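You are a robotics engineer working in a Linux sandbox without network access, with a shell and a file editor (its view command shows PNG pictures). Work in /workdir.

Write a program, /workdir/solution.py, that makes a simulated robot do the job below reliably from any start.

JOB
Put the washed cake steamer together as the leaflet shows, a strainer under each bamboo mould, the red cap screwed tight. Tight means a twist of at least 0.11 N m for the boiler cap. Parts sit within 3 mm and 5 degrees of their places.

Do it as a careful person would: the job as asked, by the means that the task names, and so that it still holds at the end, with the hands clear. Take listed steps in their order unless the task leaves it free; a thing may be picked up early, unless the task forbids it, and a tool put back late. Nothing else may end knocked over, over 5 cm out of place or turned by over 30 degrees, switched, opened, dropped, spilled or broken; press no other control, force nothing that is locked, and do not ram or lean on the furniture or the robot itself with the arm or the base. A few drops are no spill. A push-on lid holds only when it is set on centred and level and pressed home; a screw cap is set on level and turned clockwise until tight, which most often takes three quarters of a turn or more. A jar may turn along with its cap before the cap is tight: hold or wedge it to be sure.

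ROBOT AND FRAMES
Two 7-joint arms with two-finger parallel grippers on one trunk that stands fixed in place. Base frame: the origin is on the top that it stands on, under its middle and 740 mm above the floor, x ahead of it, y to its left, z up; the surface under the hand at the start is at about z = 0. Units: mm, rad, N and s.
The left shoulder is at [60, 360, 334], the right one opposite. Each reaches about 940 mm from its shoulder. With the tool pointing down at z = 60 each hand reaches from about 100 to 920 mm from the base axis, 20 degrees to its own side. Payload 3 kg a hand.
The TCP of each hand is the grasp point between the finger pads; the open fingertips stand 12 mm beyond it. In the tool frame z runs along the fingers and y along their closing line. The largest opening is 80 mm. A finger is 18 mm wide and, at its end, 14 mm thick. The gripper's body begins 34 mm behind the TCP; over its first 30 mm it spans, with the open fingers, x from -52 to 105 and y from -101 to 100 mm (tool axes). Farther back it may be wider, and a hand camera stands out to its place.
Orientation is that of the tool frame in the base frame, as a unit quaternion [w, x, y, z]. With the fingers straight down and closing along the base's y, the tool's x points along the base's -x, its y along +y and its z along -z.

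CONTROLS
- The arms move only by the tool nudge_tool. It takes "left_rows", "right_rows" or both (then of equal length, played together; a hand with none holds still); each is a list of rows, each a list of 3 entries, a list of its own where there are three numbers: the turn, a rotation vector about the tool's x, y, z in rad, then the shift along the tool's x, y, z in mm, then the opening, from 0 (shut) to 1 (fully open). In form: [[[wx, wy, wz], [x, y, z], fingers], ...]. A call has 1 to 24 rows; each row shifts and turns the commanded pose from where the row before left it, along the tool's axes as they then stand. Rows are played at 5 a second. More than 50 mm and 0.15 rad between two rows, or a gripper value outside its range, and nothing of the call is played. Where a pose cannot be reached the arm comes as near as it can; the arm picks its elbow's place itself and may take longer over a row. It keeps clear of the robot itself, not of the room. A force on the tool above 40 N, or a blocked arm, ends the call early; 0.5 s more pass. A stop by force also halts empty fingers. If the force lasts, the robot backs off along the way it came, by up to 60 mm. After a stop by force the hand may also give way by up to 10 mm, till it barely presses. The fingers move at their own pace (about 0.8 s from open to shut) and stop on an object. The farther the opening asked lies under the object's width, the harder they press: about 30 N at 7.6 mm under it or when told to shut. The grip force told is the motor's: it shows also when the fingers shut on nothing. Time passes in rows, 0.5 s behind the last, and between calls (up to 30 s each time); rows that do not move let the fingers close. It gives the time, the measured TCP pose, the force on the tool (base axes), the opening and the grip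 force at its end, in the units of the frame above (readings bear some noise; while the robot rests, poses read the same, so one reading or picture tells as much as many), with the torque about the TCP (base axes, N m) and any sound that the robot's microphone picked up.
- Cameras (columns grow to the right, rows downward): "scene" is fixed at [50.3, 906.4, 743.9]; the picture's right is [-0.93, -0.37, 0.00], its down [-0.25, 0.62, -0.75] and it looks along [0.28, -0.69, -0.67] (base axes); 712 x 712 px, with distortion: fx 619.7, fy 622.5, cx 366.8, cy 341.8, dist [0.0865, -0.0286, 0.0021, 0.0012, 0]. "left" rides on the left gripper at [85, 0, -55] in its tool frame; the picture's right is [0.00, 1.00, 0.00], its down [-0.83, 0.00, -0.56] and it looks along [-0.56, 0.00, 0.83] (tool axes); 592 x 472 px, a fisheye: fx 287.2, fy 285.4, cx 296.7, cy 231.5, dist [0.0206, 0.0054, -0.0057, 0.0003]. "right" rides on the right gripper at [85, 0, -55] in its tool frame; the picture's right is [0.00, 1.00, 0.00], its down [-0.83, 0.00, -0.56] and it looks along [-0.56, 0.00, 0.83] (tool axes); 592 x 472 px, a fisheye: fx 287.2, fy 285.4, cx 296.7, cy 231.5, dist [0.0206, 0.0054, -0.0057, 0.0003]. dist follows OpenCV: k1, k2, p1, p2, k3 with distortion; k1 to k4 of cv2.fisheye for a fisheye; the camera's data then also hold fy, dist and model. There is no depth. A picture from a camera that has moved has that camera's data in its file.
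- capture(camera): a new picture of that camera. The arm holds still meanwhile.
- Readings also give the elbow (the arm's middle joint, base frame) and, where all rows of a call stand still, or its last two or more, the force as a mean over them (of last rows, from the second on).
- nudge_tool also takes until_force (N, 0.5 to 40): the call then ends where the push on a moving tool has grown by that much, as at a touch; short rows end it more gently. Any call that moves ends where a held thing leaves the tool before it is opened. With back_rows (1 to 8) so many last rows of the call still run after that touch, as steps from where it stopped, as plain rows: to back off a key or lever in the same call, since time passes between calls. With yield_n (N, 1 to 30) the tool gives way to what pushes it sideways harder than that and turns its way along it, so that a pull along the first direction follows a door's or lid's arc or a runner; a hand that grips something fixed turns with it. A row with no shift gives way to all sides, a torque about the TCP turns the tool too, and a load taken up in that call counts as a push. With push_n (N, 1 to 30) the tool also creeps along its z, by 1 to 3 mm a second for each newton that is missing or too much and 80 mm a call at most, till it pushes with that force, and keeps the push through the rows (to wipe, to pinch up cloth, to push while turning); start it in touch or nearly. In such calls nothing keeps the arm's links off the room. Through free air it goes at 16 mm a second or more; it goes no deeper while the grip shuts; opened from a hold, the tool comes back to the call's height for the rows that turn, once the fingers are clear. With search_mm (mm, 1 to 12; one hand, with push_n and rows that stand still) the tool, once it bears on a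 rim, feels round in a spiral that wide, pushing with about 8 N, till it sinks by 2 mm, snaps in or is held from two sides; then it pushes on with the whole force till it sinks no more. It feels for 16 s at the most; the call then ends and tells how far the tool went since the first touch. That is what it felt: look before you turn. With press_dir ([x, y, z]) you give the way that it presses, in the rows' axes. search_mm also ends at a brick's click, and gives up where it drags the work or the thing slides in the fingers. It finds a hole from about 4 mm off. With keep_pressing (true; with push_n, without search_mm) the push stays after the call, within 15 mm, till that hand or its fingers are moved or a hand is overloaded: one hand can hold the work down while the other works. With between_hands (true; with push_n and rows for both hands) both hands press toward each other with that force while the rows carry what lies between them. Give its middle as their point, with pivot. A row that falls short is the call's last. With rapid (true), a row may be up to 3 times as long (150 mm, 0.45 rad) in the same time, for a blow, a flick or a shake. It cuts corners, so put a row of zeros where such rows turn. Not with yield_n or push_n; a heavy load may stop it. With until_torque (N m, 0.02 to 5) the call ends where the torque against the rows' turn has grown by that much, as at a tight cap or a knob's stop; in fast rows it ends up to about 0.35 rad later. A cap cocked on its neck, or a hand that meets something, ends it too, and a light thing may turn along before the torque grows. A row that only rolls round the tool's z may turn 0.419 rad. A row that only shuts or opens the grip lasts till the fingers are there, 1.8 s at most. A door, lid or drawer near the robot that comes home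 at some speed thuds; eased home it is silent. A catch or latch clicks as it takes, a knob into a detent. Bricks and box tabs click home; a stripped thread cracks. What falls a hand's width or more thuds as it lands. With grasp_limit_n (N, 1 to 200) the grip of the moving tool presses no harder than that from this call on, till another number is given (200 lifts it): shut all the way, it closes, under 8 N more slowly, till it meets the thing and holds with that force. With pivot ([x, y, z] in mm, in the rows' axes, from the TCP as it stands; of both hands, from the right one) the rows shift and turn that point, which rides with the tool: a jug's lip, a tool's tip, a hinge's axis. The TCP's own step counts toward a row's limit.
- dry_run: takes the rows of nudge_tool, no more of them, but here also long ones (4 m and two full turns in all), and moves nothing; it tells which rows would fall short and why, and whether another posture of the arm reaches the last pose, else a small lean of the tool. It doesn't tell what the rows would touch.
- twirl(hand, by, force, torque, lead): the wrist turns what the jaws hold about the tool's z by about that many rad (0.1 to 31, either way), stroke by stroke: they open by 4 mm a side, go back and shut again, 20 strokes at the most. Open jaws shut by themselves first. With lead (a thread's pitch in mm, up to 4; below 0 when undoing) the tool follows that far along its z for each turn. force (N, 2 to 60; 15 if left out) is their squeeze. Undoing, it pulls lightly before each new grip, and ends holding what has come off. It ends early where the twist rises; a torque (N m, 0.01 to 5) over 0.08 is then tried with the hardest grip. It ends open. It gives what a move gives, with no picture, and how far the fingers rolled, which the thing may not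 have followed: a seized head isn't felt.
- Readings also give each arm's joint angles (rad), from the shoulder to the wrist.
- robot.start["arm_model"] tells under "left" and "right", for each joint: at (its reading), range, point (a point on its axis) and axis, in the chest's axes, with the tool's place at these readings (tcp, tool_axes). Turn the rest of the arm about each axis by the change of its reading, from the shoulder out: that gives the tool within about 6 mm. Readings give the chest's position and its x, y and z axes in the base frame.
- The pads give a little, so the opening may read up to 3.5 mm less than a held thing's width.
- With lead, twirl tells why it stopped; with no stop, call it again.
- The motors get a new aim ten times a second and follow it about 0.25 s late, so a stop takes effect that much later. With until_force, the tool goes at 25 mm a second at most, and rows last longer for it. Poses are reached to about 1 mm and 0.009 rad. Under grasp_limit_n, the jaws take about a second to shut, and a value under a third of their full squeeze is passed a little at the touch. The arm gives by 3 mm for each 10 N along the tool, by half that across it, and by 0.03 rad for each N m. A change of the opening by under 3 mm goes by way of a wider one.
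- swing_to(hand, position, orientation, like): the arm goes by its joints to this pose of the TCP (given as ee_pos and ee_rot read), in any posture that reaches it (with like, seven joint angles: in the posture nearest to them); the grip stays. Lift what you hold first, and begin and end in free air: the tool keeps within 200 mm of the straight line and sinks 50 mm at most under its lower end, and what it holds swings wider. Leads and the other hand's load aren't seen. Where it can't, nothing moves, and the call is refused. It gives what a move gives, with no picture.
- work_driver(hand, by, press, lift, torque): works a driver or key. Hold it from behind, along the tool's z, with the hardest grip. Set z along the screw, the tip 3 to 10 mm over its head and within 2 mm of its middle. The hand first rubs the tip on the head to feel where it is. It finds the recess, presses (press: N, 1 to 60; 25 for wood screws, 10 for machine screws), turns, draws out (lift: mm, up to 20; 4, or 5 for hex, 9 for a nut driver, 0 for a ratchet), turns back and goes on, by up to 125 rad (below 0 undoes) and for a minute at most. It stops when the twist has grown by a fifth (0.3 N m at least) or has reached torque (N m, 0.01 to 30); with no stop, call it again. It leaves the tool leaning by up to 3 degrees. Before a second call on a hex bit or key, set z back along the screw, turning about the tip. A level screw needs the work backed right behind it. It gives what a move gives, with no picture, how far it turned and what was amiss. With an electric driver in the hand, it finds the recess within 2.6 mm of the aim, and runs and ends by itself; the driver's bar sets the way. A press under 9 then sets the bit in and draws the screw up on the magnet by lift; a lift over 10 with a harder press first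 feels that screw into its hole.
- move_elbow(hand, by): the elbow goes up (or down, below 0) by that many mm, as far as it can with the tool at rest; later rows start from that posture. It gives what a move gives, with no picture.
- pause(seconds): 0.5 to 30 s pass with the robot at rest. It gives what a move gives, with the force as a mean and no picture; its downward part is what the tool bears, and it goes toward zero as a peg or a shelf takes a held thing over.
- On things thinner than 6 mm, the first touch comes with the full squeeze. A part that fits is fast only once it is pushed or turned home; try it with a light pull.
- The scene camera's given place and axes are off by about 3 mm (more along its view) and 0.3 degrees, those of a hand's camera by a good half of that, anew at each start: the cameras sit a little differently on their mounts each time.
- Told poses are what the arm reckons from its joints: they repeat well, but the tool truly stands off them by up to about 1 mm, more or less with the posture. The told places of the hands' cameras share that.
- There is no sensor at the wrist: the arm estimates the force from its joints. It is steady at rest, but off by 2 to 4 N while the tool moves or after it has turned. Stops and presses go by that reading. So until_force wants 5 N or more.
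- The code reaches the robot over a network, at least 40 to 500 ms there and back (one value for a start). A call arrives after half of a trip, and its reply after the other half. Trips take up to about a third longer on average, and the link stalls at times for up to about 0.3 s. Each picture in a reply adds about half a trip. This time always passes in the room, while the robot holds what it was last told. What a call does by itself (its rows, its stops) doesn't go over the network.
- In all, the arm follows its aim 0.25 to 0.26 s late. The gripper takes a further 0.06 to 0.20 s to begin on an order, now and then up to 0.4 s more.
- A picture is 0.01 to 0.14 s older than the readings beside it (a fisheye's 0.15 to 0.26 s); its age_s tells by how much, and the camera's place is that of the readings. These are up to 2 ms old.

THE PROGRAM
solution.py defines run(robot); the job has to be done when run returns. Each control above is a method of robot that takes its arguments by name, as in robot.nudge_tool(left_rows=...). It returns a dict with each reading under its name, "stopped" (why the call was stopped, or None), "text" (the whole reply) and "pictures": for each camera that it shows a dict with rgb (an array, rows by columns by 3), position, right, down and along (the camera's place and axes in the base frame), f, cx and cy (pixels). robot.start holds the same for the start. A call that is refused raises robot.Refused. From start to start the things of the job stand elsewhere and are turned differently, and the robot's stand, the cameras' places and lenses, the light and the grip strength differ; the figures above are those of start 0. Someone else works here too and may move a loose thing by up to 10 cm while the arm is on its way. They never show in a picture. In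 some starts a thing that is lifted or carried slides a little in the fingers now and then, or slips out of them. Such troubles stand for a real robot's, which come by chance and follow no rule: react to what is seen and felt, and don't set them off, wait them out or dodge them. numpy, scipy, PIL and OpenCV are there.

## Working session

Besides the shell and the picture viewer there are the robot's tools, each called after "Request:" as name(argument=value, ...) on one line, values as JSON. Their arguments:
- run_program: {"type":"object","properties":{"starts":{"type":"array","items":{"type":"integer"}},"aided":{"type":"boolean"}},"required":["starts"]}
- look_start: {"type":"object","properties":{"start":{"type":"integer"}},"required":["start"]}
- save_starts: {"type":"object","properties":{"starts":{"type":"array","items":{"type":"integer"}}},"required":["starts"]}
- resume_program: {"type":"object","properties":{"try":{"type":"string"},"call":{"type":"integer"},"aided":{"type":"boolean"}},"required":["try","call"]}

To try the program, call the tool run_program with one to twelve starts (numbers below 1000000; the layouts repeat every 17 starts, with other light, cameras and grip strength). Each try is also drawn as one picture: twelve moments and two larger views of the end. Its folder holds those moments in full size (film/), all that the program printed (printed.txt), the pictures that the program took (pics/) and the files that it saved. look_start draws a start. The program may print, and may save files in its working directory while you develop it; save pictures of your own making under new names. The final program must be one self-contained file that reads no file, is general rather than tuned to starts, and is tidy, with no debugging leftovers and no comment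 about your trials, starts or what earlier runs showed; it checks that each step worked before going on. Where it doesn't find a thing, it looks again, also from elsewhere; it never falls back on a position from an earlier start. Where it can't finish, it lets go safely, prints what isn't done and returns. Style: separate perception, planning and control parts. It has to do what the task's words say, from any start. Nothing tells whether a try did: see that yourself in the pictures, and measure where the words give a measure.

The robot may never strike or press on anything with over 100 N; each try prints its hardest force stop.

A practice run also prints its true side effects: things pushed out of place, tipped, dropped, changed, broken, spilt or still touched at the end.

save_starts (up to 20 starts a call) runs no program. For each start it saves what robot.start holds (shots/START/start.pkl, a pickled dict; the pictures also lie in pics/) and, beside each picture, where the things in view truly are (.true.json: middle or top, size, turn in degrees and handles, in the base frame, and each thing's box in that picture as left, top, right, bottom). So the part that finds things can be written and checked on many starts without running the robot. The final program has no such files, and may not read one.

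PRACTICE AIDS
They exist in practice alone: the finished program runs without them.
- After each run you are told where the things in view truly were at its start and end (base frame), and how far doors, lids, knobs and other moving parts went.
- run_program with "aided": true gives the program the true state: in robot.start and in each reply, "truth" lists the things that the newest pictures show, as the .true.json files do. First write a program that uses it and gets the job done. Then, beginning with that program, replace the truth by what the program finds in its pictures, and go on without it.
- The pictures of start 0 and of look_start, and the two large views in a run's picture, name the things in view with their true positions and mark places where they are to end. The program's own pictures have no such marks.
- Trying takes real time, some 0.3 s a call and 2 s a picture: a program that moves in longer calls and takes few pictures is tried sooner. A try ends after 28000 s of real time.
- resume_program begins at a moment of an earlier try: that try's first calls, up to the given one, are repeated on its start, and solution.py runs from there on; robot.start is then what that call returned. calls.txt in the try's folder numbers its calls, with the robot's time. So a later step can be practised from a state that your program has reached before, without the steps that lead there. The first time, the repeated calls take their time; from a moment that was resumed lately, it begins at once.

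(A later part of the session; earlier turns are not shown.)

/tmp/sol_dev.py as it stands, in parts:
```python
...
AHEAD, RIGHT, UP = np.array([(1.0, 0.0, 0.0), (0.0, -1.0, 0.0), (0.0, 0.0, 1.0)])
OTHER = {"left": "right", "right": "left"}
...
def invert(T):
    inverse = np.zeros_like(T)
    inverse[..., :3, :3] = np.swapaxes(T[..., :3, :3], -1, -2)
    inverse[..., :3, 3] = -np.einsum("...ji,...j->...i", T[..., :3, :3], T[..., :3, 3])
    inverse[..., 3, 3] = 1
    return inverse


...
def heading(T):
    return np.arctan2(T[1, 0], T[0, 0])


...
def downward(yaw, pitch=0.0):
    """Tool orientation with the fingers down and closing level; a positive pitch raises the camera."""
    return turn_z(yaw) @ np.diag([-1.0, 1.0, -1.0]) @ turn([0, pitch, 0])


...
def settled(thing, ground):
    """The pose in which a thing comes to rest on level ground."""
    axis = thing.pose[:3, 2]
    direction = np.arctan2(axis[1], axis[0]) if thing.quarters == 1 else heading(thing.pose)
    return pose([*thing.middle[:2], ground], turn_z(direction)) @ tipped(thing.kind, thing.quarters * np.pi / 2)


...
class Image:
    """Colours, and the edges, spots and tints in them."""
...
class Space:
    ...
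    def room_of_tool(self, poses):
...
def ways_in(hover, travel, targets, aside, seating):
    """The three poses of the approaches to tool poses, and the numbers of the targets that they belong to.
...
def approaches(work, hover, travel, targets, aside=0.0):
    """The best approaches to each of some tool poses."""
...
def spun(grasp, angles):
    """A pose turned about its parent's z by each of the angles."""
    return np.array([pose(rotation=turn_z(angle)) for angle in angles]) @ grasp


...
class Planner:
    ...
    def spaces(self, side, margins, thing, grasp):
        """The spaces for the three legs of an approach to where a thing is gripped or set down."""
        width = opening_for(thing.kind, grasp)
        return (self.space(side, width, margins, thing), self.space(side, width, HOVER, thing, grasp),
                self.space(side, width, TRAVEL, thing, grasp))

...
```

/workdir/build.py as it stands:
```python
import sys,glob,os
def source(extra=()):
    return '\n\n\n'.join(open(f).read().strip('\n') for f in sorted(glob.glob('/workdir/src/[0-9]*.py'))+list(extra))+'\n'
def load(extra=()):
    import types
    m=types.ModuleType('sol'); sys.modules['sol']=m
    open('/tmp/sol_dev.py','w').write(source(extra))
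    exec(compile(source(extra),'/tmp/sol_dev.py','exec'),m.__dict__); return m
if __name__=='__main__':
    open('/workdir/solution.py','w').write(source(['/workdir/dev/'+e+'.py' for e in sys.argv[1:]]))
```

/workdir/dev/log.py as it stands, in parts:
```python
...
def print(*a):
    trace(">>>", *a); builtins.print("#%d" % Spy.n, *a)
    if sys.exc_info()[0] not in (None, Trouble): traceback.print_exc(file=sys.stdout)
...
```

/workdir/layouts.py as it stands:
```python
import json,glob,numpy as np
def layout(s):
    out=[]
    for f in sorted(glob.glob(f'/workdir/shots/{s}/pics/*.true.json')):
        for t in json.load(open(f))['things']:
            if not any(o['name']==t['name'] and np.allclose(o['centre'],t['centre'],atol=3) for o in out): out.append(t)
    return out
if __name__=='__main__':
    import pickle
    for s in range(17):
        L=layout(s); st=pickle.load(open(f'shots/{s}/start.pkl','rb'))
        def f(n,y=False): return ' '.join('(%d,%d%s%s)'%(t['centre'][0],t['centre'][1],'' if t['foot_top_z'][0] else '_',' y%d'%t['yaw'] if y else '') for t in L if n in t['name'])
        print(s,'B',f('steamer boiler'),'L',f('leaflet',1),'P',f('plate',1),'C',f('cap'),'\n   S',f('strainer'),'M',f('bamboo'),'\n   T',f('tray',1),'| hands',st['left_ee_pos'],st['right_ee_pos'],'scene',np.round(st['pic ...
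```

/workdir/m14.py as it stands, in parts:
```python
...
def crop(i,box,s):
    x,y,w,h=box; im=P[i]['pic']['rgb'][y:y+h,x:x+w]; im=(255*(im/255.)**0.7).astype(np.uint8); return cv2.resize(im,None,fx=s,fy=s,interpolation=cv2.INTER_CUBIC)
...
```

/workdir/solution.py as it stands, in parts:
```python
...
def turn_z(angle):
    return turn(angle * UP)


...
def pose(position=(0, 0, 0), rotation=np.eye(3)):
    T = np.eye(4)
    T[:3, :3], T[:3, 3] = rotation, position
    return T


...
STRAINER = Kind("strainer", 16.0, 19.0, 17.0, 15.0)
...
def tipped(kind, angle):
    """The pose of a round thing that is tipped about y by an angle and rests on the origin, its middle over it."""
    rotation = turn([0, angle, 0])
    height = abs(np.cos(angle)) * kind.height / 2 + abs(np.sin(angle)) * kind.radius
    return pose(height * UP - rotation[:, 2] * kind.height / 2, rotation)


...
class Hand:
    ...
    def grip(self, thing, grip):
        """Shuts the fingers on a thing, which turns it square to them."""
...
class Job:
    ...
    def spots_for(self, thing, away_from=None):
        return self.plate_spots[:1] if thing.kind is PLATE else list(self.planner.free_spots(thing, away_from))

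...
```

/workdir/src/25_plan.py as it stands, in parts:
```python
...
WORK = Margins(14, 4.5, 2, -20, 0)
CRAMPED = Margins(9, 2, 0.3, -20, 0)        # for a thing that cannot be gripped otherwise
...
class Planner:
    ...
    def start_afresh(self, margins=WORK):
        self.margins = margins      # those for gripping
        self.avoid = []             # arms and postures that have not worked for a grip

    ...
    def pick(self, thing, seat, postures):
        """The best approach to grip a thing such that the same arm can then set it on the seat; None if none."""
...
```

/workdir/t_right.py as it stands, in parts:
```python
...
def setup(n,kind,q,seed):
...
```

View /workdir/my/four027.png

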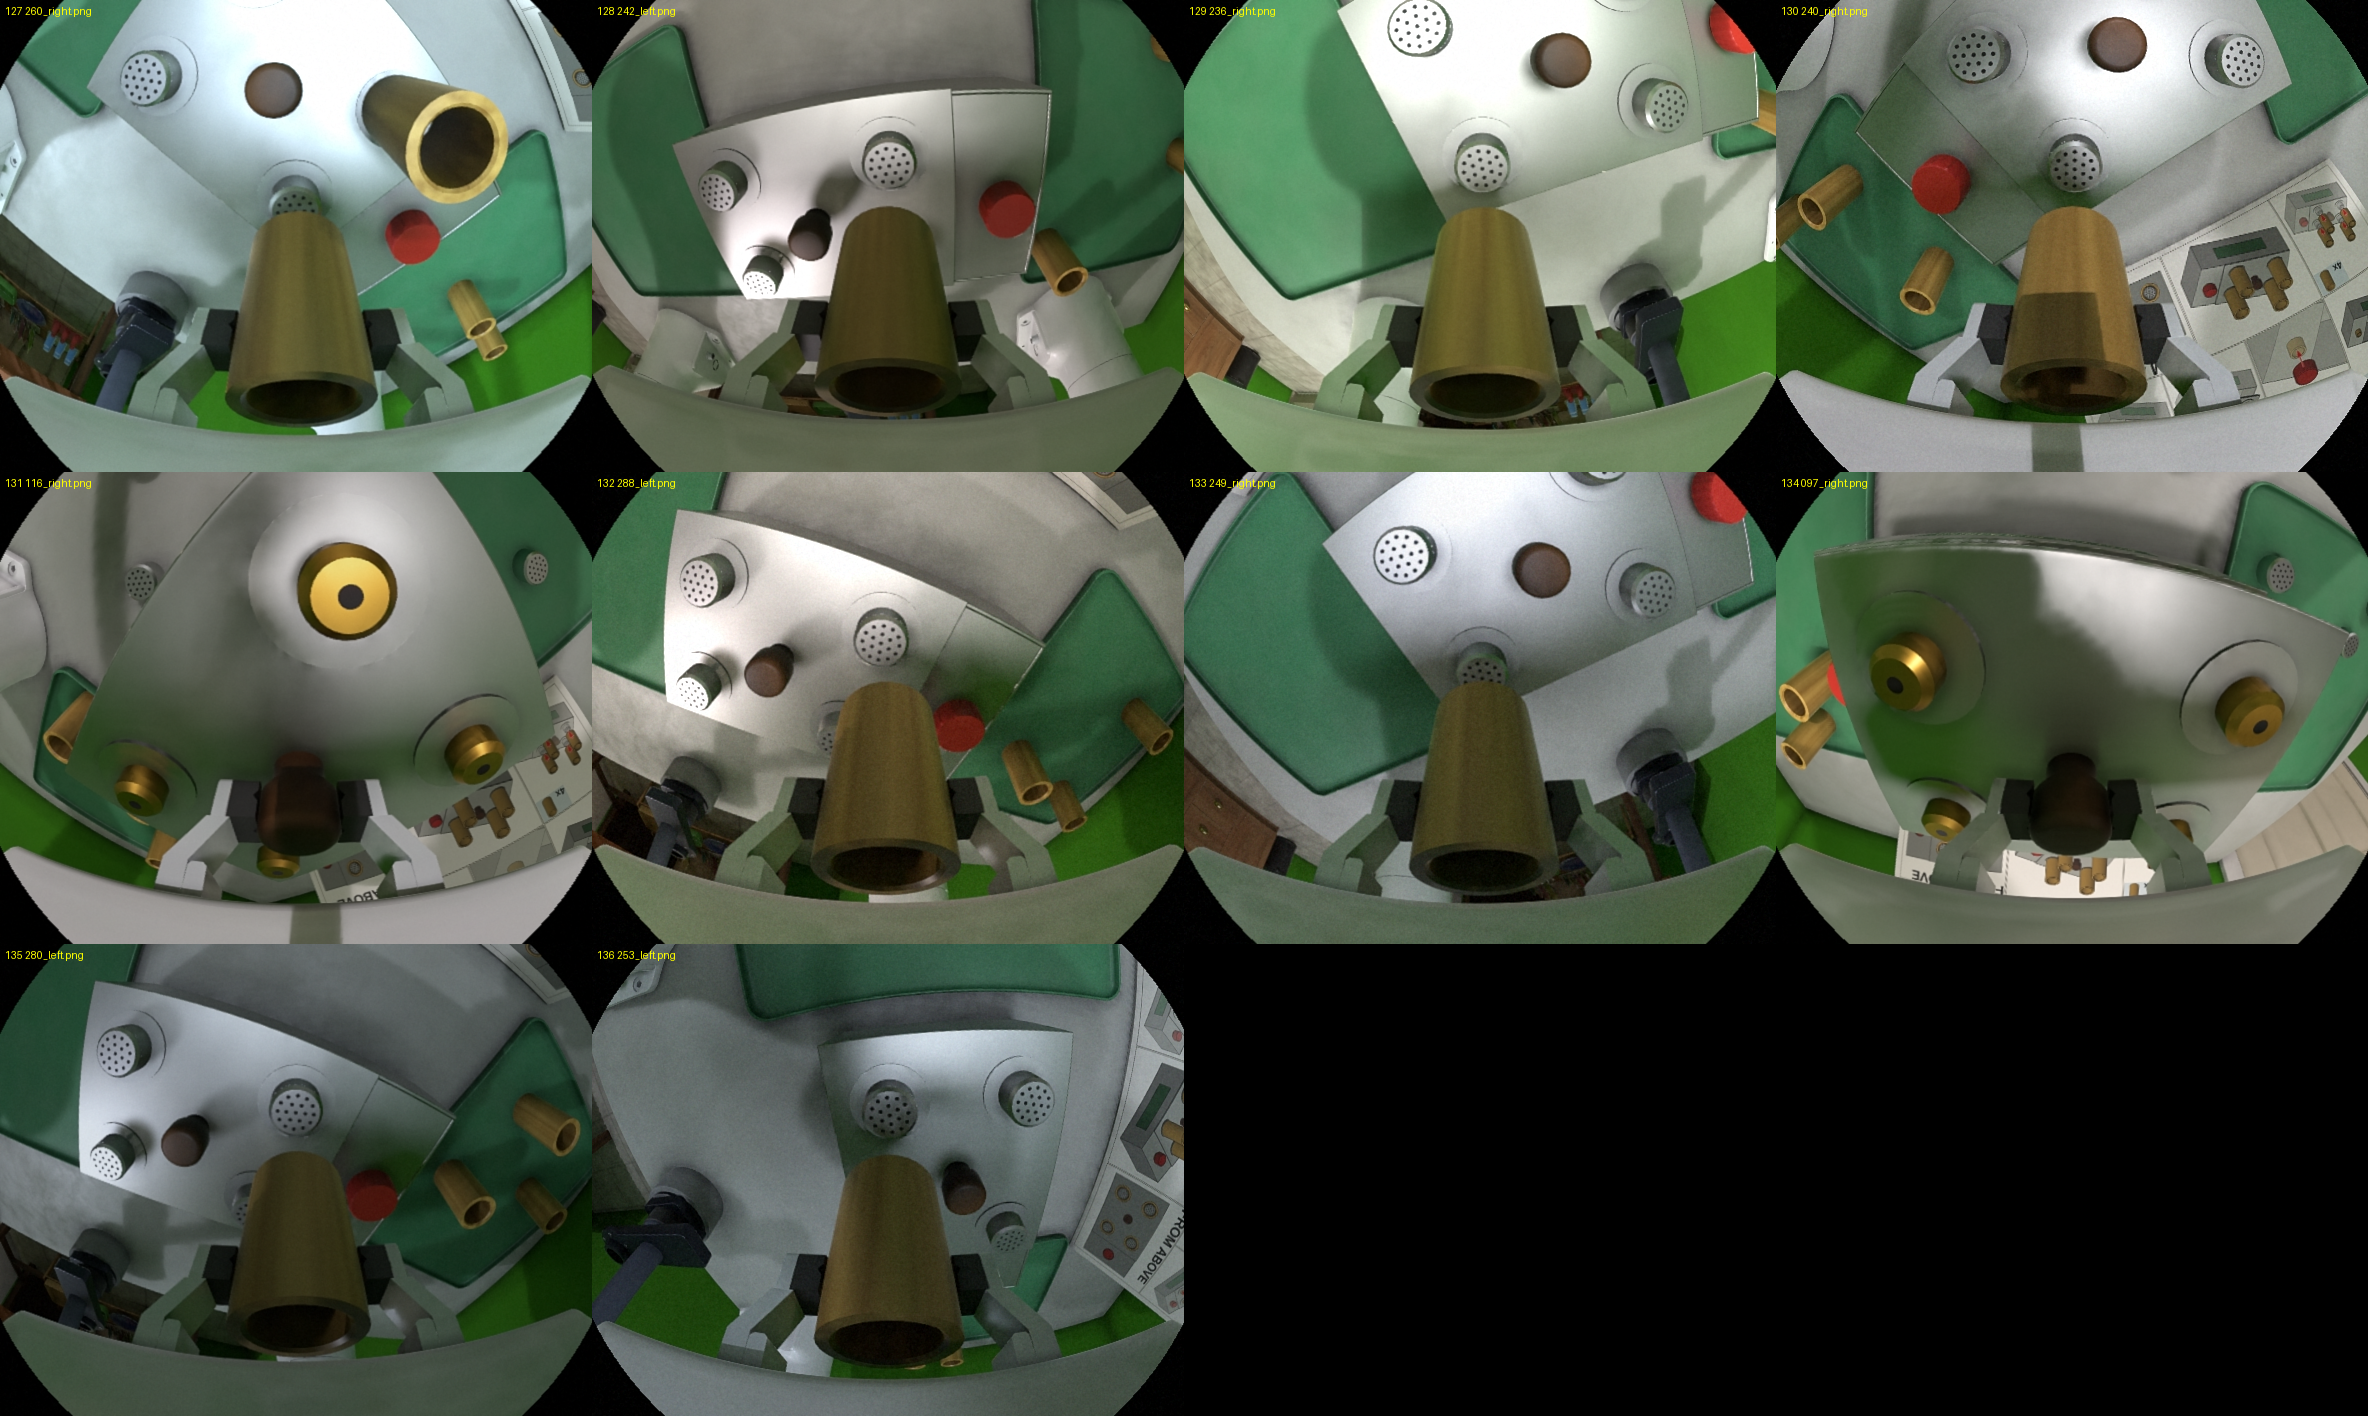

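```bash
cd /workdir && cat > q24.py <<'E'
import sys, glob, json
import numpy as np, cv2
from PIL import Image, ImageDraw
run, starts = sys.argv[1], [int(a) for a in sys.argv[2:]]
W,H=220,220
s=Image.new('RGB',(W*8,H*((len(starts)+1)//2)))
for i,st in enumerate(starts):
    f=sorted(glob.glob(f'runs/{run}_start{st}/pics/*.png'))[3:]
    held=[]
    for k in f:
        im=cv2.cvtColor(cv2.imread(k),cv2.COLOR_BGR2HSV)[235:360,270:325]
        held.append(((im[...,0]>12)&(im[...,0]<40)&(im[...,1]>100)).mean()>0.8)
    firsts=[j+1 for j in range(20,len(held)-2) if held[j] and held[j+1] and held[j+2] and not held[j-1]]
    for m,j in enumerate(firsts[-4:]):
        im=Image.open(f[j]).convert('RGB').crop((187,60,407,280))
        ImageDraw.Draw(im).text((5,5),f'{st} {f[j].split("/")[-1]}',fill=(255,0,0))
        s.paste(im,(((i%2)*4+m)*W,(i//2)*H))
s.save(f'my/four{run}.png')
E
python3 q24.py 027 127 128 129 130 131 132 133 134 135 136; cat t_right.py; sed -n 1,200p fake.py
```

```text
import sys; argv=sys.argv; sys.argv=['x']
from fake import *
np.set_printoptions(precision=1,suppress=True,linewidth=200)
def setup(n,kind,q,seed):
    f=Fake(n%17); j=Job(f); rng=np.random.default_rng(seed); sc=j.scene
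    sc.boiler,sc.leaflet,sc.trays,sc.walls,sc.surveyed=f.boiler,f.leaflet,f.trays,f.walls,True
    if kind is not CAP:
        for t in f.things:
            if t.kind is PLATE: t.pose=f.boiler@pose(PLATE_SEAT)
            if t.kind is CAP: t.pose=f.boiler@pose(CAP_SEAT)
    if kind is MOULD: f.things[:]=[t for t in f.things if t.kind is not STRAINER]
    t=[t for t in f.things if t.kind is kind][seed%COUNTS[kind]]; at=t.middle
    feet=[Solid(pose([60,y,0]),75,0,300) for y in (-360,360)]
    for _ in range(2000):
        p=at+rng.random()*(f.boiler[:3,3]-at)+rng.normal(0,45,3); t.pose=pose([p[0],p[1],f.scene.ground(p)],turn_z(rng.uniform(0,6.3)))@tipped(kind,q*np.pi/2)
        ends=np.array([t.pose[:3,3]+t.pose[:3,2]*k*kind.height for k in (0.2,0.5,0.8)])
        if not f.scene.on_boiler(p) and min(o.distance(ends).min() for o in solids_in(f.scene,t)+feet)>kind.radius: break
    if 'ROLL' in os.environ:
        so=solids_in(f.scene,t)+[Solid(pose([60,y,0]),*p) for y in (-360,360) for p in ((75,0,300),((80,98),0,14,(-70,0)))]
        ax=t.pose[:3,2]; way=np.cross(ax,UP)*rng.choice([-1,1]) if q==1 else turn_z(rng.uniform(0,6.3))[0]
        def gap(T):
            a=np.linspace(0,2*np.pi,24); pts=carry(T,[(kind.radius*np.cos(b),kind.radius*np.sin(b),z) for b in a for z in np.linspace(0,kind.height,5)])
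            return min(o.distance(pts).min() for o in so)
        for _ in range(200):
            for T in [shifted(t.pose,2*way)]+[pose(t.middle+1.5*way,turn_z(s))@pose(-t.middle)@t.pose for s in (0.05,-0.05)]*(q==1):
                if gap(T)>0.3 and T[0,3]>-40 and T[1,3]<620: t.pose=T; break
            else: break
    sc.things=[Thing(o.kind,o.pose.copy(),f.scene.on_boiler(o.middle)) for o in f.things]
    for s,h in j.hands.items():
        f.q[s]=j.planner.rest[s]; f.aim[s]=h.arm.tool_pose(f.q[s]); h.read(f.reply()); h.aim=h.pose
    mine=sc.things[f.things.index(t)]
    return f,j,t,mine
if __name__=='__main__':
    kind={'c':CAP,'s':STRAINER,'m':MOULD}[argv[1]]; q=int(argv[2]); ok=0
    seeds=range(int(argv[3]),int(argv[4]))
    for n in seeds:
        f,j,t,mine=setup(n,kind,q,n); t0=time.time(); at=mine.middle; d0=np.degrees(np.arctan2(*mine.pose[1::-1,2]))
        gap=min(o.distance(at[None])[0] for o in solids_in(j.scene,mine) if o.half[-1]>8)
        try:
            for _ in range(7):
                if not t.quarters: break
                if not j.put_aside(mine):
                    other=j.planner.hindrance(mine,j.spots_for(mine)[0],j.postures)
                    if other and j.put_aside(other,mine): continue
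                    if j.planner.margins is CRAMPED: break
                    j.planner.start_afresh(CRAMPED)
            r='OK' if not t.quarters else 'no grip q%d'%t.quarters
        except Trouble as e: r=str(e)
        ok+=r=='OK'
        print(n,at,'by %.0f'%f.boiler[1,3],'C'*(j.planner.margins is CRAMPED),'dir %.0f'%d0,'gap %.0f'%gap,r,'%.0fs'%(time.time()-t0),flush=True)
    print(ok,'of',len(seeds))
"""A kinematic stand-in for the robot, to test planning and the control flow."""
import build,pickle,sys,time,numpy as np
from layouts import layout
import os
S=build.load(['/workdir/dev/truthsight.py']+['/workdir/dev/drop.py']*('DROP' in os.environ)); globals().update({k:v for k,v in S.__dict__.items() if not k.startswith('__')})
KINDS={"boiler cap":CAP,"nozzle plate":PLATE,"steam strainer":STRAINER,"bamboo mould":MOULD}
EXTRA={0:[(54,96)],2:[(113,232)]}
class Fake:
    class Refused(Exception): pass
    def __init__(s,n,drops=0.0,seed=0):
        s.start=st=pickle.load(open(f'shots/{n}/start.pkl','rb')); s.rng=np.random.default_rng(seed); s.drops=drops
        s.arms={h:Arm(h,st['arm_model'][h],np.array(st['chest position'])) for h in OTHER}
        s.q={h:s.arms[h].from_reading(st[h+'_joint angles']) for h in OTHER}; s.w={h:80.0 for h in OTHER}
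        s.aim={h:s.arms[h].tool_pose(s.q[h]) for h in OTHER}
        s.held={h:None for h in OTHER}; s.calls=s.pics=s.turned=0; s.things=[]; s.trays=[]
        for t in layout(n):
            c,y=t['centre'],np.radians(t['yaw'])
            if 'steamer boiler' in t['name']: s.boiler=pose([c[0],c[1],0],turn_z(y))
            elif 'leaflet' in t['name']: s.leaflet=pose([c[0],c[1],0],turn_z(y+np.pi/2))@pose([-96.5,0,0])
            elif 'tray' in t['name']: s.trays.append(pose([c[0],c[1],0],turn_z(y+np.pi/2)))
            elif t['name'] in KINDS: s.things.append(Thing(KINDS[t['name']],pose([*c[:2],t['foot_top_z'][0]],turn_z(y))))
        by=s.boiler[1,3]; s.walls=[pose([0,by-560,0],turn_z(-np.pi/2)),pose([797,0,0])]
        if len(s.trays)<2: s.trays.append(pose([350,by+320,0]))
        more=list(EXTRA.get(n,[]))+[(470,by+150)]
        while sum(t.kind is STRAINER for t in s.things)<4: s.things.append(Thing(STRAINER,pose([*more.pop(0),0])))
        s.scene=Scene(np.array(st['pictures']['scene']['position']),[],s.boiler,s.leaflet,s.trays,s.walls,s.things,True)
        st.update(s.reply())
        for p in st['pictures'].values(): p['fake']=s
    def reply(s,stopped=None,**more):
        r=dict(stopped=stopped,text=stopped or '',**more); s.calls+=1
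        for h in OTHER:
            T=s.arms[h].tool_pose(s.q[h]); x,y,z,w=Rotation.from_matrix(T[:3,:3]).as_quat()
            r.update({h+'_ee_pos':T[:3,3],h+'_ee_rot':[w,x,y,z],h+'_joint angles':s.arms[h].to_reading(s.q[h]),h+'_width':s.w[h]})
            if s.held[h]: s.held[h][0].pose=T@s.held[h][1]
        return r
    def swing_to(s,hand,position,orientation,like):
        if s.held[hand] and s.held[hand][0].kind is not PLATE and s.rng.random()<s.drops:
            t=s.held[hand][0]; at=t.middle; s.held[hand]=None; s.w[hand]=0; q=s.rng.integers(1,2+(t.kind is not MOULD))
            for _ in range(200):
                p=at+s.rng.normal(0,45,3); t.pose=pose([p[0],p[1],s.scene.ground(p)],turn_z(s.rng.uniform(0,6.3)))@tipped(t.kind,q*np.pi/2)
                ends=np.array([t.pose[:3,3]+t.pose[:3,2]*k*t.kind.height for k in (0.2,0.5,0.8)])
                feet=[Solid(pose([60,y,0]),75,0,300) for y in (-360,360)]
                if not s.scene.on_boiler(p) and min(o.distance(ends).min() for o in solids_in(s.scene,t)+feet)>t.kind.radius: break
            print('    drop',t.kind.name,np.round(t.middle),q); s.drops/=3
            return s.reply('the thing left')
        s.q[hand]=s.arms[hand].from_reading(like); s.aim[hand]=s.arms[hand].tool_pose(s.q[hand]); return s.reply()
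    def dry_run(s,**kw): return dict(text='every row is in reach')
    def floor(s,t):
        if s.scene.on_boiler(t.middle): return {CAP:109,PLATE:86.5}.get(t.kind,99.5)
        return s.scene.ground(t.middle)
    def nudge_tool(s,until_force=None,**kw):
        h='left' if 'left_rows' in kw else 'right'; rows=kw[h+'_rows']; assert 1<=len(rows)<=24
        for r in rows:
            assert np.linalg.norm(r[1])<=50 and np.linalg.norm(r[0])<=0.15 and 0<=r[2]<=1,r
            s.aim[h]=s.aim[h]@pose(r[1],turn(r[0])); s.q[h]=s.arms[h].track(s.q[h],[s.aim[h]]*2)[0][-1]; T=s.arms[h].tool_pose(s.q[h])
            if r[2]>0.1:
                if s.held[h]:
                    t=s.held[h][0]
                    if lean(t.pose)>0.05: print('    let go',t.kind.name,'at lean %.0f'%np.degrees(lean(t.pose)),'tool lean %.0f'%(180-np.degrees(lean(T))))
                    t.pose=settled(t,s.floor(t))
                s.held[h]=None; s.w[h]=r[2]*80
            elif not s.held[h]:
                near=[t for t in s.things if solids_of(t)[-5 if t.kind is PLATE else 0].distance(T[None,:3,3])[0]<8]
                s.w[h]=span(near[0].kind,invert(near[0].pose)@T)-1 if near else 0
                if near:
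                    at=invert(T)@near[0].pose; s.held[h]=(near[0],pose(rotation=turn(np.cross(at[:3,2],unit(at[:3,2]*([0,1,0] if is_endwise(invert(at)) else [1,0,1])))))@at)
            s.reply(); s.calls-=1
            if until_force and s.held[h]:
                t=s.held[h][0]; low=t.middle[2]-(tipped(t.kind,lean(t.pose))@[0,0,t.kind.height/2,1])[2]
                if low<s.floor(t)+1.2: s.aim[h]=T; return s.reply('the force on the tool changed by as much as was asked')
        return s.reply()
    def twirl(s,hand,by,**kw):
        r=min(by,max(14-s.turned,0.03)); s.turned+=r
        s.aim[hand]=shifted(s.aim[hand],-r/2*UP); s.q[hand]=s.arms[hand].track(s.q[hand],[s.aim[hand]]*2)[0][-1]
        cap=[t for t in s.things if t.kind is CAP][0]; cap.pose=shifted(cap.pose,-r/2*UP)
        return s.reply('the twist at the wrist rose to the torque asked for' if r<by else None,**{'fingers rolled':r})
    def capture(s,camera):
        s.pics+=1; return dict(pictures={camera:dict(fake=s)})
if __name__=='__main__':
    for n in map(int,sys.argv[2:]):
        f=Fake(n%17,float(sys.argv[1]),n); t0=time.time(); job=Job(f); job.run()
        print(n,'done',[int(st.thing is not None) for st in job.steps],'calls',f.calls,'pics',f.pics,'%.0fs'%(time.time()-t0),flush=True)
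```

View /workdir/my/four027.png

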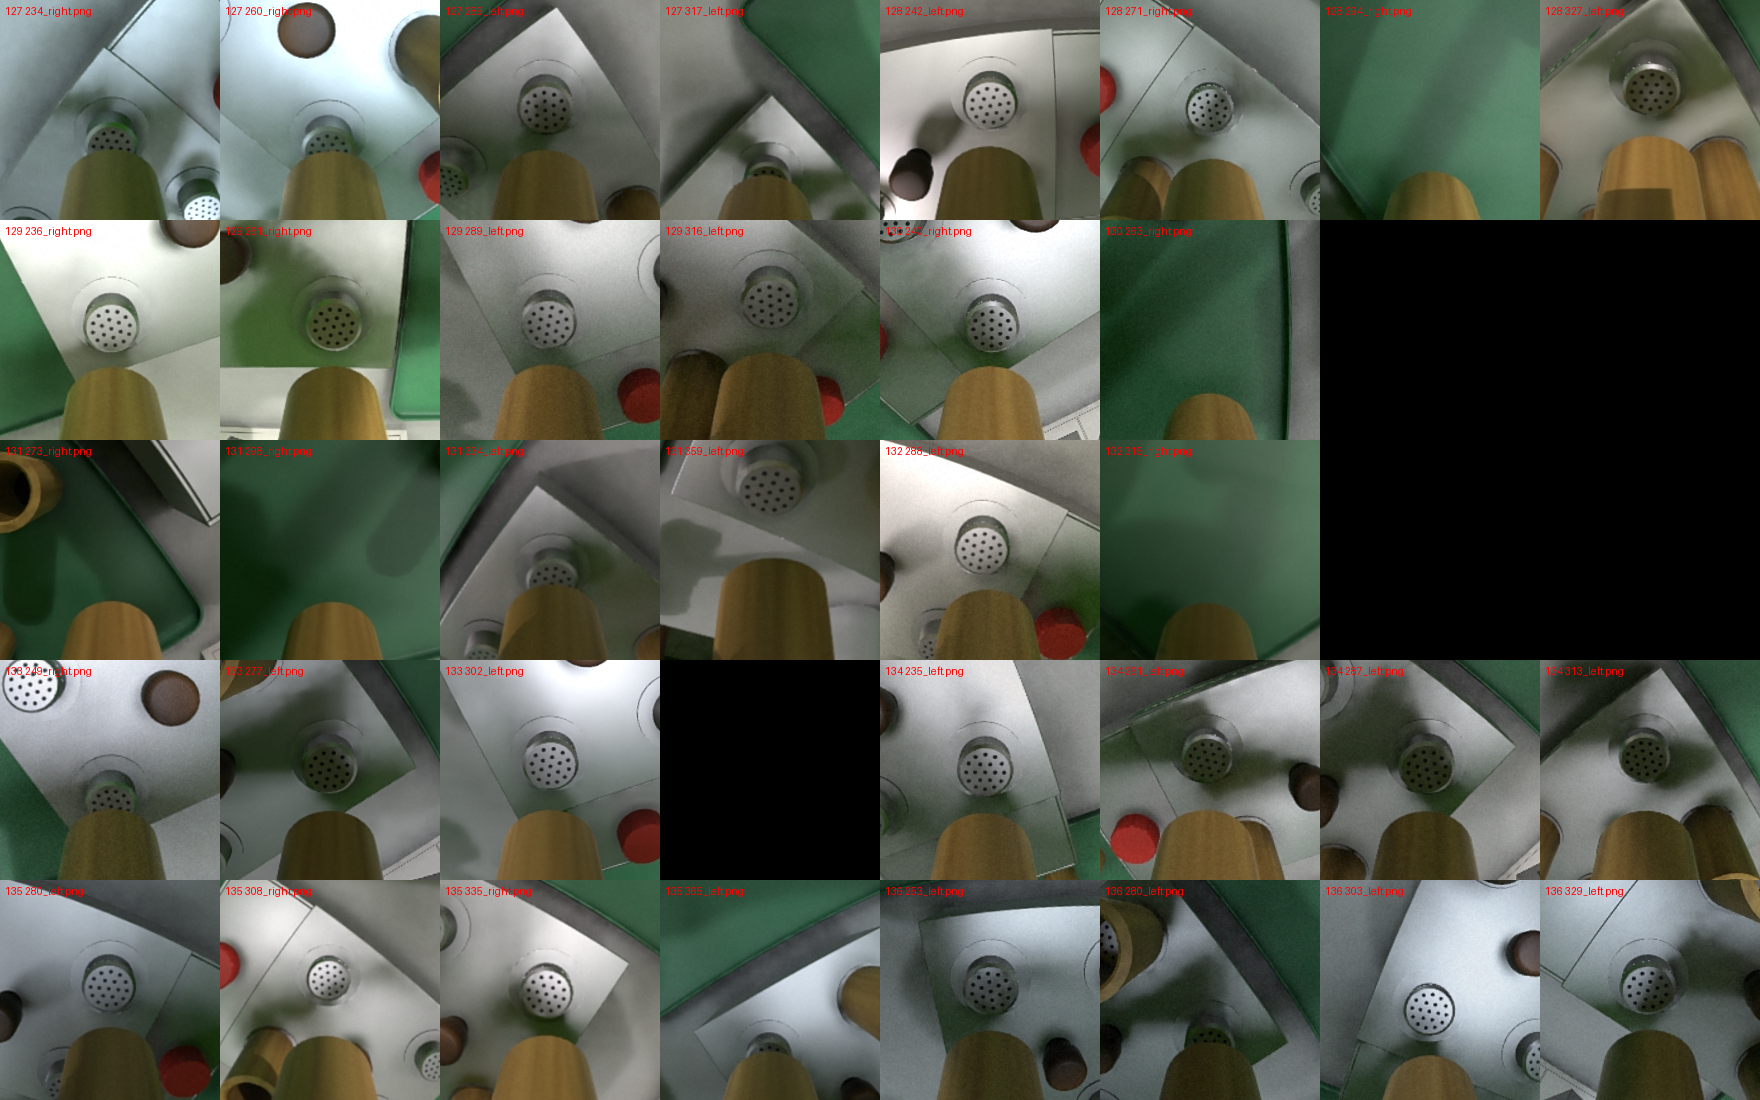

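```bash
cd /workdir && cp -r src probes/src_v10 && cp solution.py probes/solution_v10.py && export OMP_NUM_THREADS=1 OPENBLAS_NUM_THREADS=1 && sed -n 276,316p src/25_plan.py && cat > t_foot.py <<'E'
import sys; A=sys.argv
from t_right import *
cases=[(2,STRAINER,1,(56,251),0),(2,STRAINER,1,(56,251),0.5),(2,STRAINER,1,(56,251),1.0),(2,STRAINER,1,(56,251),1.57),(2,STRAINER,2,(56,251),0),(2,STRAINER,0,(56,251),0)]
for n,kind,q,xy,d in cases:
    f,j,t,mine=setup(n,kind,q or 2,1); sc=j.scene
    t.pose=pose([*xy,0],turn_z(d))@tipped(kind,q*np.pi/2); mine.pose=t.pose.copy(); t0=time.time()
    for o in list(sc.things):
        if o is not mine and not o.fitted and np.linalg.norm(o.middle-mine.middle)<150: sc.things.remove(o); f.things[:]=[x for x in f.things if np.linalg.norm(x.middle-o.middle)>1]
    for m in (WORK,CRAMPED):
        j.planner.start_afresh(m)
        w=j.planner.pick(mine,j.spots_for(mine)[0],j.postures)
        print(q,xy,d,w and (w.side,w.grip.cost,w.poses[2,:3,2:].T),'%.0fs'%(time.time()-t0),flush=True)
        if w: break
E
python3 t_foot.py; ls probes; grep -rn "104" probes/*.py dev/*.py | head
```

```text
    slanting = np.flatnonzero((np.abs(outward) > 35) & (not seating))
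    slants = UP + np.sign(outward[slanting, None]) * ahead[slanting]
    for rise in (10, 22, 36) if len(slanting) else ():
        slants[hover.room_of_tool(shifted(targets[slanting], rise * np.nan_to_num(slants))) < -10] = np.nan
    slanting, slants = slanting[np.isfinite(slants[:, 0])], slants[np.isfinite(slants[:, 0])]
    number = np.append(np.arange(len(targets)), slanting)
    above = first_free(hover, targets[number], np.vstack([np.tile(UP, (len(targets), 1)), slants]),
                       (60 if seating else 45) + np.array([0, 20, 45, 70, 100, 140]))
    first = shifted(above, away_from_posts(hover.arm, above) - aside * ahead[number])
    first = first_free(travel, first, UP, (0, 20, 40, 60, 85, 120))
    found = np.isfinite(first[:, 0, 0])
    return np.stack([first, above, targets[number]], 1)[found], number[found]


def approaches(work, hover, travel, targets, aside=0.0):
    """The best approaches to each of some tool poses."""
    if not len(targets):
        return []
    arm, tool_room = work.arm, work.room_of_tool(targets)
    choice = np.flatnonzero(tool_room > 0)
    corners, number = ways_in(hover, travel, targets[choice], aside, work.margins is SEATING)
    choice = choice[number]
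    if not len(choice):
        return []
    number, q = arm.postures(corners[:, 2], 48)
    number, q = number[arm.slack(q) > JOINT_SLACK], q[arm.slack(q) > JOINT_SLACK]
    if not len(q):
        return []
    room = np.minimum(tool_room[choice[number]], work.room_of_arm(arm.frames(q)))
    order = np.argsort(awkwardness(arm, q) + tightness(room))
    order = order[room[order] > 0]
    if not len(order):
        return []
    best = np.concatenate([order[number[order] == index][:16:3] for index in np.unique(number)])
    choice, corners, q, room = choice[number[best]], corners[number[best]], q[best], room[best]
    steps = [corners[:, k] + share * (corners[:, k - 1] - corners[:, k])
             for k in (2, 1) for share in (0.25, 0.5, 0.75, 1)]
    path, short = arm.track(q, steps)
    room = np.minimum(room, work.room(path[:, :4].reshape(-1, 7)).reshape(len(q), -1).min(1))
    path = np.concatenate([q[:, None], path], 1)
    bustle = np.abs(np.diff(path, axis=1)).sum(1).max(1)
1 (56, 251) 0 None 2s
1 (56, 251) 0 None 4s
1 (56, 251) 0.5 None 2s
1 (56, 251) 0.5 None 4s
1 (56, 251) 1.0 None 2s
1 (56, 251) 1.0 None 3s
1 (56, 251) 1.57 None 1s
1 (56, 251) 1.57 None 3s
2 (56, 251) 0 None 2s
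2 (56, 251) 0 None 4s
0 (56, 251) 0 None 2s
0 (56, 251) 0 None 4s
solution_v10.py
src_v1
src_v10
src_v2
src_v3
src_v4
src_v5
src_v5b
src_v6
src_v7
src_v8
src_v9
probes/solution_v10.py:1230:    FOOT = ((104, 0, 165), ((95, 80), 0, 125, (-95, 0)))              # and at these solids round each arm's foot
```

```bash
cd /workdir && sed -n 244,277p src/25_plan.py; ls runs | tr '\n' ' '; echo; cat runs/025_start113/printed.txt 2>/dev/null | tail -25 | cut -c1-250; ls dev; for d in runs/00[0-9]_* runs/01[0-3]_*; do echo $d $(wc -l < $d/solution.py) $(grep -c dry_run $d/solution.py) $(wc -l < $d/printed.txt); done
```

```text
    cost: float
    choice: int                     # the number of its target
    grip: "Grip" = None


def first_free(space, poses, directions, distances):
    """Each pose shifted along its direction by the least of the distances that frees the tool; nan if none does."""
    freed = np.full_like(poses, np.nan)
    for distance in distances:
        waiting = np.flatnonzero(np.isnan(freed[:, 0, 0]) & np.isfinite(poses[:, 0, 0]))
        if len(waiting):
            tried = shifted(poses, distance * directions)[waiting]
            free = space.room_of_tool(tried) > 1
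            freed[waiting[free]] = tried[free]
    return freed


def away_from_posts(arm, poses):
    """The level shifts that bring tool poses to an easy distance from the stand and the arms' feet."""
    posts, easy = np.array([arm.shoulder, arm.shoulder * [1, -1, 1], np.zeros(3)]), np.array([235.0, 235.0, 170.0])
    outward = (poses[:, None, :3, 3] - posts) * [1, 1, 0]
    return (unit(outward) * np.maximum(easy - np.linalg.norm(outward, axis=2), 0)[..., None]).sum(1)


def ways_in(hover, travel, targets, aside, seating):
    """The three poses of the approaches to tool poses, and the numbers of the targets that they belong to.

    Beside a post the last leg may slant, in the plane between the fingers. The first pose lies away from the posts,
    and by aside away from the camera's side.
    """
    ahead = unit(np.cross(targets[:, :3, 1], -UP) * [1, 1, 0])
    outward = (away_from_posts(hover.arm, targets) * ahead).sum(1)
    slanting = np.flatnonzero((np.abs(outward) > 35) & (not seating))
    slants = UP + np.sign(outward[slanting, None]) * ahead[slanting]
002_start4 003_start4 004_start4 005_start4 006_start4 007_start4 008_start4 009_start4 010_start4 011_start4 012_start22 012_start26 012_start33 013_start34 013_start35 013_start36 013_start37 013_start40 013_start41 013_start42 013_start44 013_start45 013_start46 013_start47 013_start48 014_start51 014_start52 014_start53 014_start54 015_start55 015_start56 015_start57 015_start58 015_start59 015_start60 015_start61 015_start62 015_start63 015_start64 015_start68 015_start69 016_start70 016_start71 016_start73 016_start74 016_start76 016_start77 017_start78 017_start79 017_start80 017_start81 017_start82 017_start83 018_start82 018_start84 018_start85 018_start86 018_start87 018_start88 018_start89 018_start90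 019_start4 020_start4 021_start88 021_start89 021_start91 021_start92 021_start93 021_start94 021_start95 021_start96 022_start100 022_start101 022_start102 022_start103 022_start104 022_start97 022_start98 022_start99 023_start105 023_start106 023_start107 023_start108 024_start105 024_start109 024_start110 024_start111 024_start112 025_start111 025_start113 025_start114 025_start115 025_start116 025_start117 026_start118 026_start119 026_start120 026_start121 026_start122 026_start123 026_start124 026_start125 026_start126 027_start127 027_start128 027_start129 027_start130 027_start131 027_start132 027_start133 027_start134 027_start135 027_start136 
#84 DROP lift nozzle plate [412.4 138.4 132.3] 0.29858803574943915
#86 Trouble: the nozzle plate has left the fingers
#153 DROP over strainer [ 268.  -208.2  168.8] 0.22880849947490897
#155 Trouble: the strainer has left the fingers
#214 Trouble: no way to grip the strainer
#214 Trouble: no way to grip the strainer
#233 Trouble: the strainer is no longer where it was
#238 Trouble: no way to grip the strainer
#242 Trouble: no way to grip the strainer
#268 Trouble: the strainer is no longer where it was
#302 Trouble: the strainer is no longer where it was
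#336 Trouble: the strainer is no longer where it was
#397 Trouble: the strainer is no longer where it was
#401 Not done: strainer not fitted, mould not fitted, mould not fitted, mould not fitted, mould not fitted
cpu 649 s
aided.py
drop.py
drop2.py
log.py
probe1.py
probe2.py
probe3.py
truthsight.py
runs/002_start4
runs/003_start4 50 2 62
runs/004_start4 59 0 25
runs/005_start4 88 0 61
runs/006_start4 49 0 62
runs/007_start4 51 0 72
runs/008_start4 57 0 46
runs/009_start4 1120 0 630
runs/010_start4 1127 1 46
runs/011_start4 1124 1 110
runs/012_start22 1255 1 439
runs/012_start26 1255 1 577
runs/012_start33 1255 1 522
runs/013_start34 1266 1 423
runs/013_start35 1266 1 483
runs/013_start36 1266 1 405
runs/013_start37 1266 1 192
runs/013_start40 1266 1 422
runs/013_start41 1266 1 323
runs/013_start42 1266 1 410
runs/013_start44 1266 1 221
runs/013_start45 1266 1 415
runs/013_start46 1266 1 426
runs/013_start47 1266 1 29
runs/013_start48 1266 1 430bash: runs/002_start4/solution.py: No such file or directory
grep: runs/002_start4/solution.py: No such file or directory
bash: runs/002_start4/printed.txt: No such file or directory
```

```bash
cd /workdir && cat dev/probe3.py; echo ------; cat dev/probe2.py; echo -----; head -70 runs/020_start4/printed.txt | cut -c1-260; echo ----; head -50 runs/019_start4/printed.txt | cut -c1-260; head -8 runs/025_start113/printed.txt | cut -c1-200
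```

```text
# ---------------------------------------------------------------- development only: where the control halts the hand at the feet
import pickle
def run(robot):
    job = Job(robot); job.survey(); out = []; P = job.planner
    foot = job.hands["left"].arm.shoulder * [1, 1, 0]
    for side, angles in (("left", range(-135, 136, 15)), ("right", range(-135, 1, 15))):
      hand = job.hands[side]; hand.set_fingers(0.0)
      for th in np.radians(list(angles)):
        r = np.array([np.cos(th), np.sin(th), 0]); space = P.space(side, 0, TRAVEL)
        tools = np.array([pose(foot + 215 * r + 170 * UP, R) for R in (downward(th, 0.6), downward(th + np.pi, -0.6), downward(th, -0.6), downward(th + np.pi, 0.6)) if R[:, 2] @ r < 0])
        n, q = hand.arm.postures(tools, 48)
        if not len(q): print(side, th, "no posture"); continue
        cost = awkwardness(hand.arm, q) + tightness(space.room(q)) + 100 * (space.room(q) < 0) + 2 * (tools[n][:, 2, 0] < 0)
        if cost.min() > 90: print(side, th, "no room"); continue
        try:
            if not job.go(side, q[cost.argmin()]): print(side, th, "no way"); continue
        except Trouble as e:
            print(e); continue
        R = hand.aim[:3, :3]
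        for z in (15, 30, 50, 80, 110, 140, 170):
            a, b = pose(foot + 215 * r + z * UP, R), pose(foot + 50 * r + z * UP, R)
            poses = between(hand.aim, a, 1) + between(a, b, 23)
            text = robot.dry_run(**{side + "_rows": hand.rows_through(poses)})["text"]
            out.append(dict(side=side, th=th, z=z, foot=foot, width=hand.width, poses=np.array(poses), text=text, q=hand.posture))
        pickle.dump(out, open("probe.pkl", "wb"))
    print(len(out), "probes")
------


def run(robot):
    import pickle, time, re
    np.set_printoptions(precision=1, suppress=True, linewidth=200)
    job = Job(robot); sc = job.scene
    sc.walls = [pose([0, -535, 0], turn_z(-np.pi / 2)), pose([790, 0, 0])]
    L, R = job.hands["left"], job.hands["right"]
    for hand in job.hands.values():
        hand.set_fingers(48); hand.move(shifted(hand.pose, 70 * UP))
    out = []; rng = np.random.default_rng(1); t00 = time.time()
    def rows_of(poses):
        return [[Rotation.from_matrix(c[:3, :3]).as_rotvec().tolist(), c[:3, 3].tolist(), 0.6] for c in (invert(a) @ b for a, b in zip(poses, poses[1:]))]
    try:
        for trial in range(110):
            hand = (L, R, L, R)[trial // 14 % 4] if trial < 56 else (R if trial < 90 else L)
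            own = trial < 56 and hand is L
            base = np.array([60, 360.0 if (own or hand is R) else -360.0])
            space = job.planner.space(hand.side, 48, Margins(30, 30, 30))
            for _ in range(200):
                b = rng.uniform(-1.2, 0.9) if own else rng.uniform(-1.1, 0.0) * np.sign(base[1])
                d = np.array([np.cos(b), np.sin(b), 0])
                T = pose(np.append(base, rng.uniform(160, 330)) + (rng.uniform(290, 360)) * d, downward(rng.uniform(-np.pi, np.pi), rng.uniform(-0.5, 0.8)))
                _, q = hand.arm.postures(T[None], 30)
                if not len(q): continue
                q = q[(space.room(q) > 0) & (hand.arm.slack(q) > 0.2)]
                if not len(q): continue
                q = q[np.argmin(awkwardness(hand.arm, q) + rng.random(len(q)) * 0.5)]
                path, short = hand.arm.track(q, [shifted(T, -d * s) for s in np.arange(10, 150, 10)])
                if short < 1 and min((m.distance(bulk(hand.arm, p)[:, :3]) - bulk(hand.arm, p)[:, 3]).min() for p in path[::3] for m in mast_solids(sc.fixed_camera)) > 30: break
            try:
                if not job.go(hand.side, q): print("no way"); continue
                T = hand.aim
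                poses = [shifted(T, -d * s) for s in np.arange(0, 241, 10)]
                text = robot.dry_run(**{hand.side + "_rows": rows_of(poses)})["text"]
                m = re.search(r"\(row (\d+): ([^;]*); short by ([\d.]+)", text)
                if not m or "meet" not in m[2]: print(trial, "skip", m and m[2]); continue
                rep = robot.nudge_tool(**{hand.side + "_rows": rows_of(poses[:int(m[1]) + 1])}); hand.read(rep); hand.aim = hand.pose
                why = [l for l in rep["text"].split("\n") if "reach" in l or "stopped" in l]
                out.append((hand.side, hand.posture, job.hands[OTHER[hand.side]].posture, why, m[2], q, T, d))
                print(trial, hand.side, hand.pose[:3, 3], why)
                hand.move(T, 20)
            except Trouble as e: print("trouble", e)
    finally:
        pickle.dump(out, open("probe.pkl", "wb"))
-----
left -2.0943951023931953 no room
left -1.8325957145940461 no room
left -1.5707963267948966 no way
right -2.0943951023931953 no room
right -1.8325957145940461 no room
the right arm was stopped: stopped (right hand): the force on the tool passed its limit at 40 N (the readings are from after the stop); the commanded pose is now the measured one
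the right arm was stopped: stopped (right hand): the force on the tool passed its limit at 40 N (the readings are from after the stop); the commanded pose is now the measured one
the right arm was stopped: stopped (right hand): the force on the tool passed its limit at 40 N (the readings are from after the stop); the commanded pose is now the measured one
the right arm was stopped: stopped (right hand): the force on the tool passed its limit at 40 N (the readings are from after the stop); the commanded pose is now the measured one
140 probes
----
14 postures 112 probes
#84 DROP lift nozzle plate [412.4 138.4 132.3] 0.29858803574943915
#86 Trouble: the nozzle plate has left the fingers
#153 DROP over strainer [ 268.  -208.2  168.8] 0.22880849947490897
#155 Trouble: the strainer has left the fingers
#214 Trouble: no way to grip the strainer
#214 Trouble: no way to grip the strainer
#233 Trouble: the strainer is no longer where it was
#238 Trouble: no way to grip the strainer
```

```bash
cd /workdir && export OMP_NUM_THREADS=1 OPENBLAS_NUM_THREADS=1 && cat > t_foot2.py <<'E'
import sys; A=sys.argv
from t_right import *
def family(thing):
    kind=thing.kind
    spin = pose(rotation=turn_z(heading(invert(thing.pose) @ settled(thing, 0))))
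    level = (spin @ invert(tipped(kind, np.pi / 2)))[:3, :3]
    middle=kind.height/2*UP
    for pitch in (-42,-29,-16,0,16,32,46,61):
      for yaw in (0,np.pi,np.pi/2,-np.pi/2):
        R=level@downward(yaw,np.radians(pitch)); end=abs(yaw)==np.pi/2
        flat=(level@downward(yaw,0))[:,0]
        for off in ((0,6,-6,11,-11) if end else (0,7,-7)):
            point=middle+off*flat+(9*level[:,2] if end else 0)
            grasp,pivot=pose(point,R),pose(point,level)
            yield pitch,yaw,off,grasp,pivot@spun(invert(pivot)@grasp,(0,-.15,.15,-.3,.3))
for n,kind,xy,d in [(2,STRAINER,(56,251),d) for d in (0,0.5,1,1.57,-0.5,-1)]:
    f,j,t,mine=setup(n,kind,2,1); sc=j.scene; P=j.planner
    t.pose=pose([*xy,0],turn_z(d))@tipped(kind,np.pi/2); mine.pose=t.pose.copy(); t0=time.time()
    for o in list(sc.things):
        if o is not mine and not o.fitted and np.linalg.norm(o.middle-mine.middle)<150: sc.things.remove(o)
    print('d',d)
    for pitch,yaw,off,grasp,tools in family(mine):
        for side in OTHER:
            sp=P.spaces(side,WORK,mine,grasp); T=mine.pose@tools; room=sp[0].room_of_tool(T)
            if (room>0).any():
                c,_=ways_in(sp[1],sp[2],T[room>0],0,False)
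                w=approaches(*sp,T[room>0])
                if w or side=='left': print('  ',pitch,round(yaw,1),off,side,room,len(c),[x.choice for x in w][:3])
E
python3 t_foot2.py | head -150
```

```text
d 0
d 0.5
d 1
d 1.57
d -0.5
d -1
```

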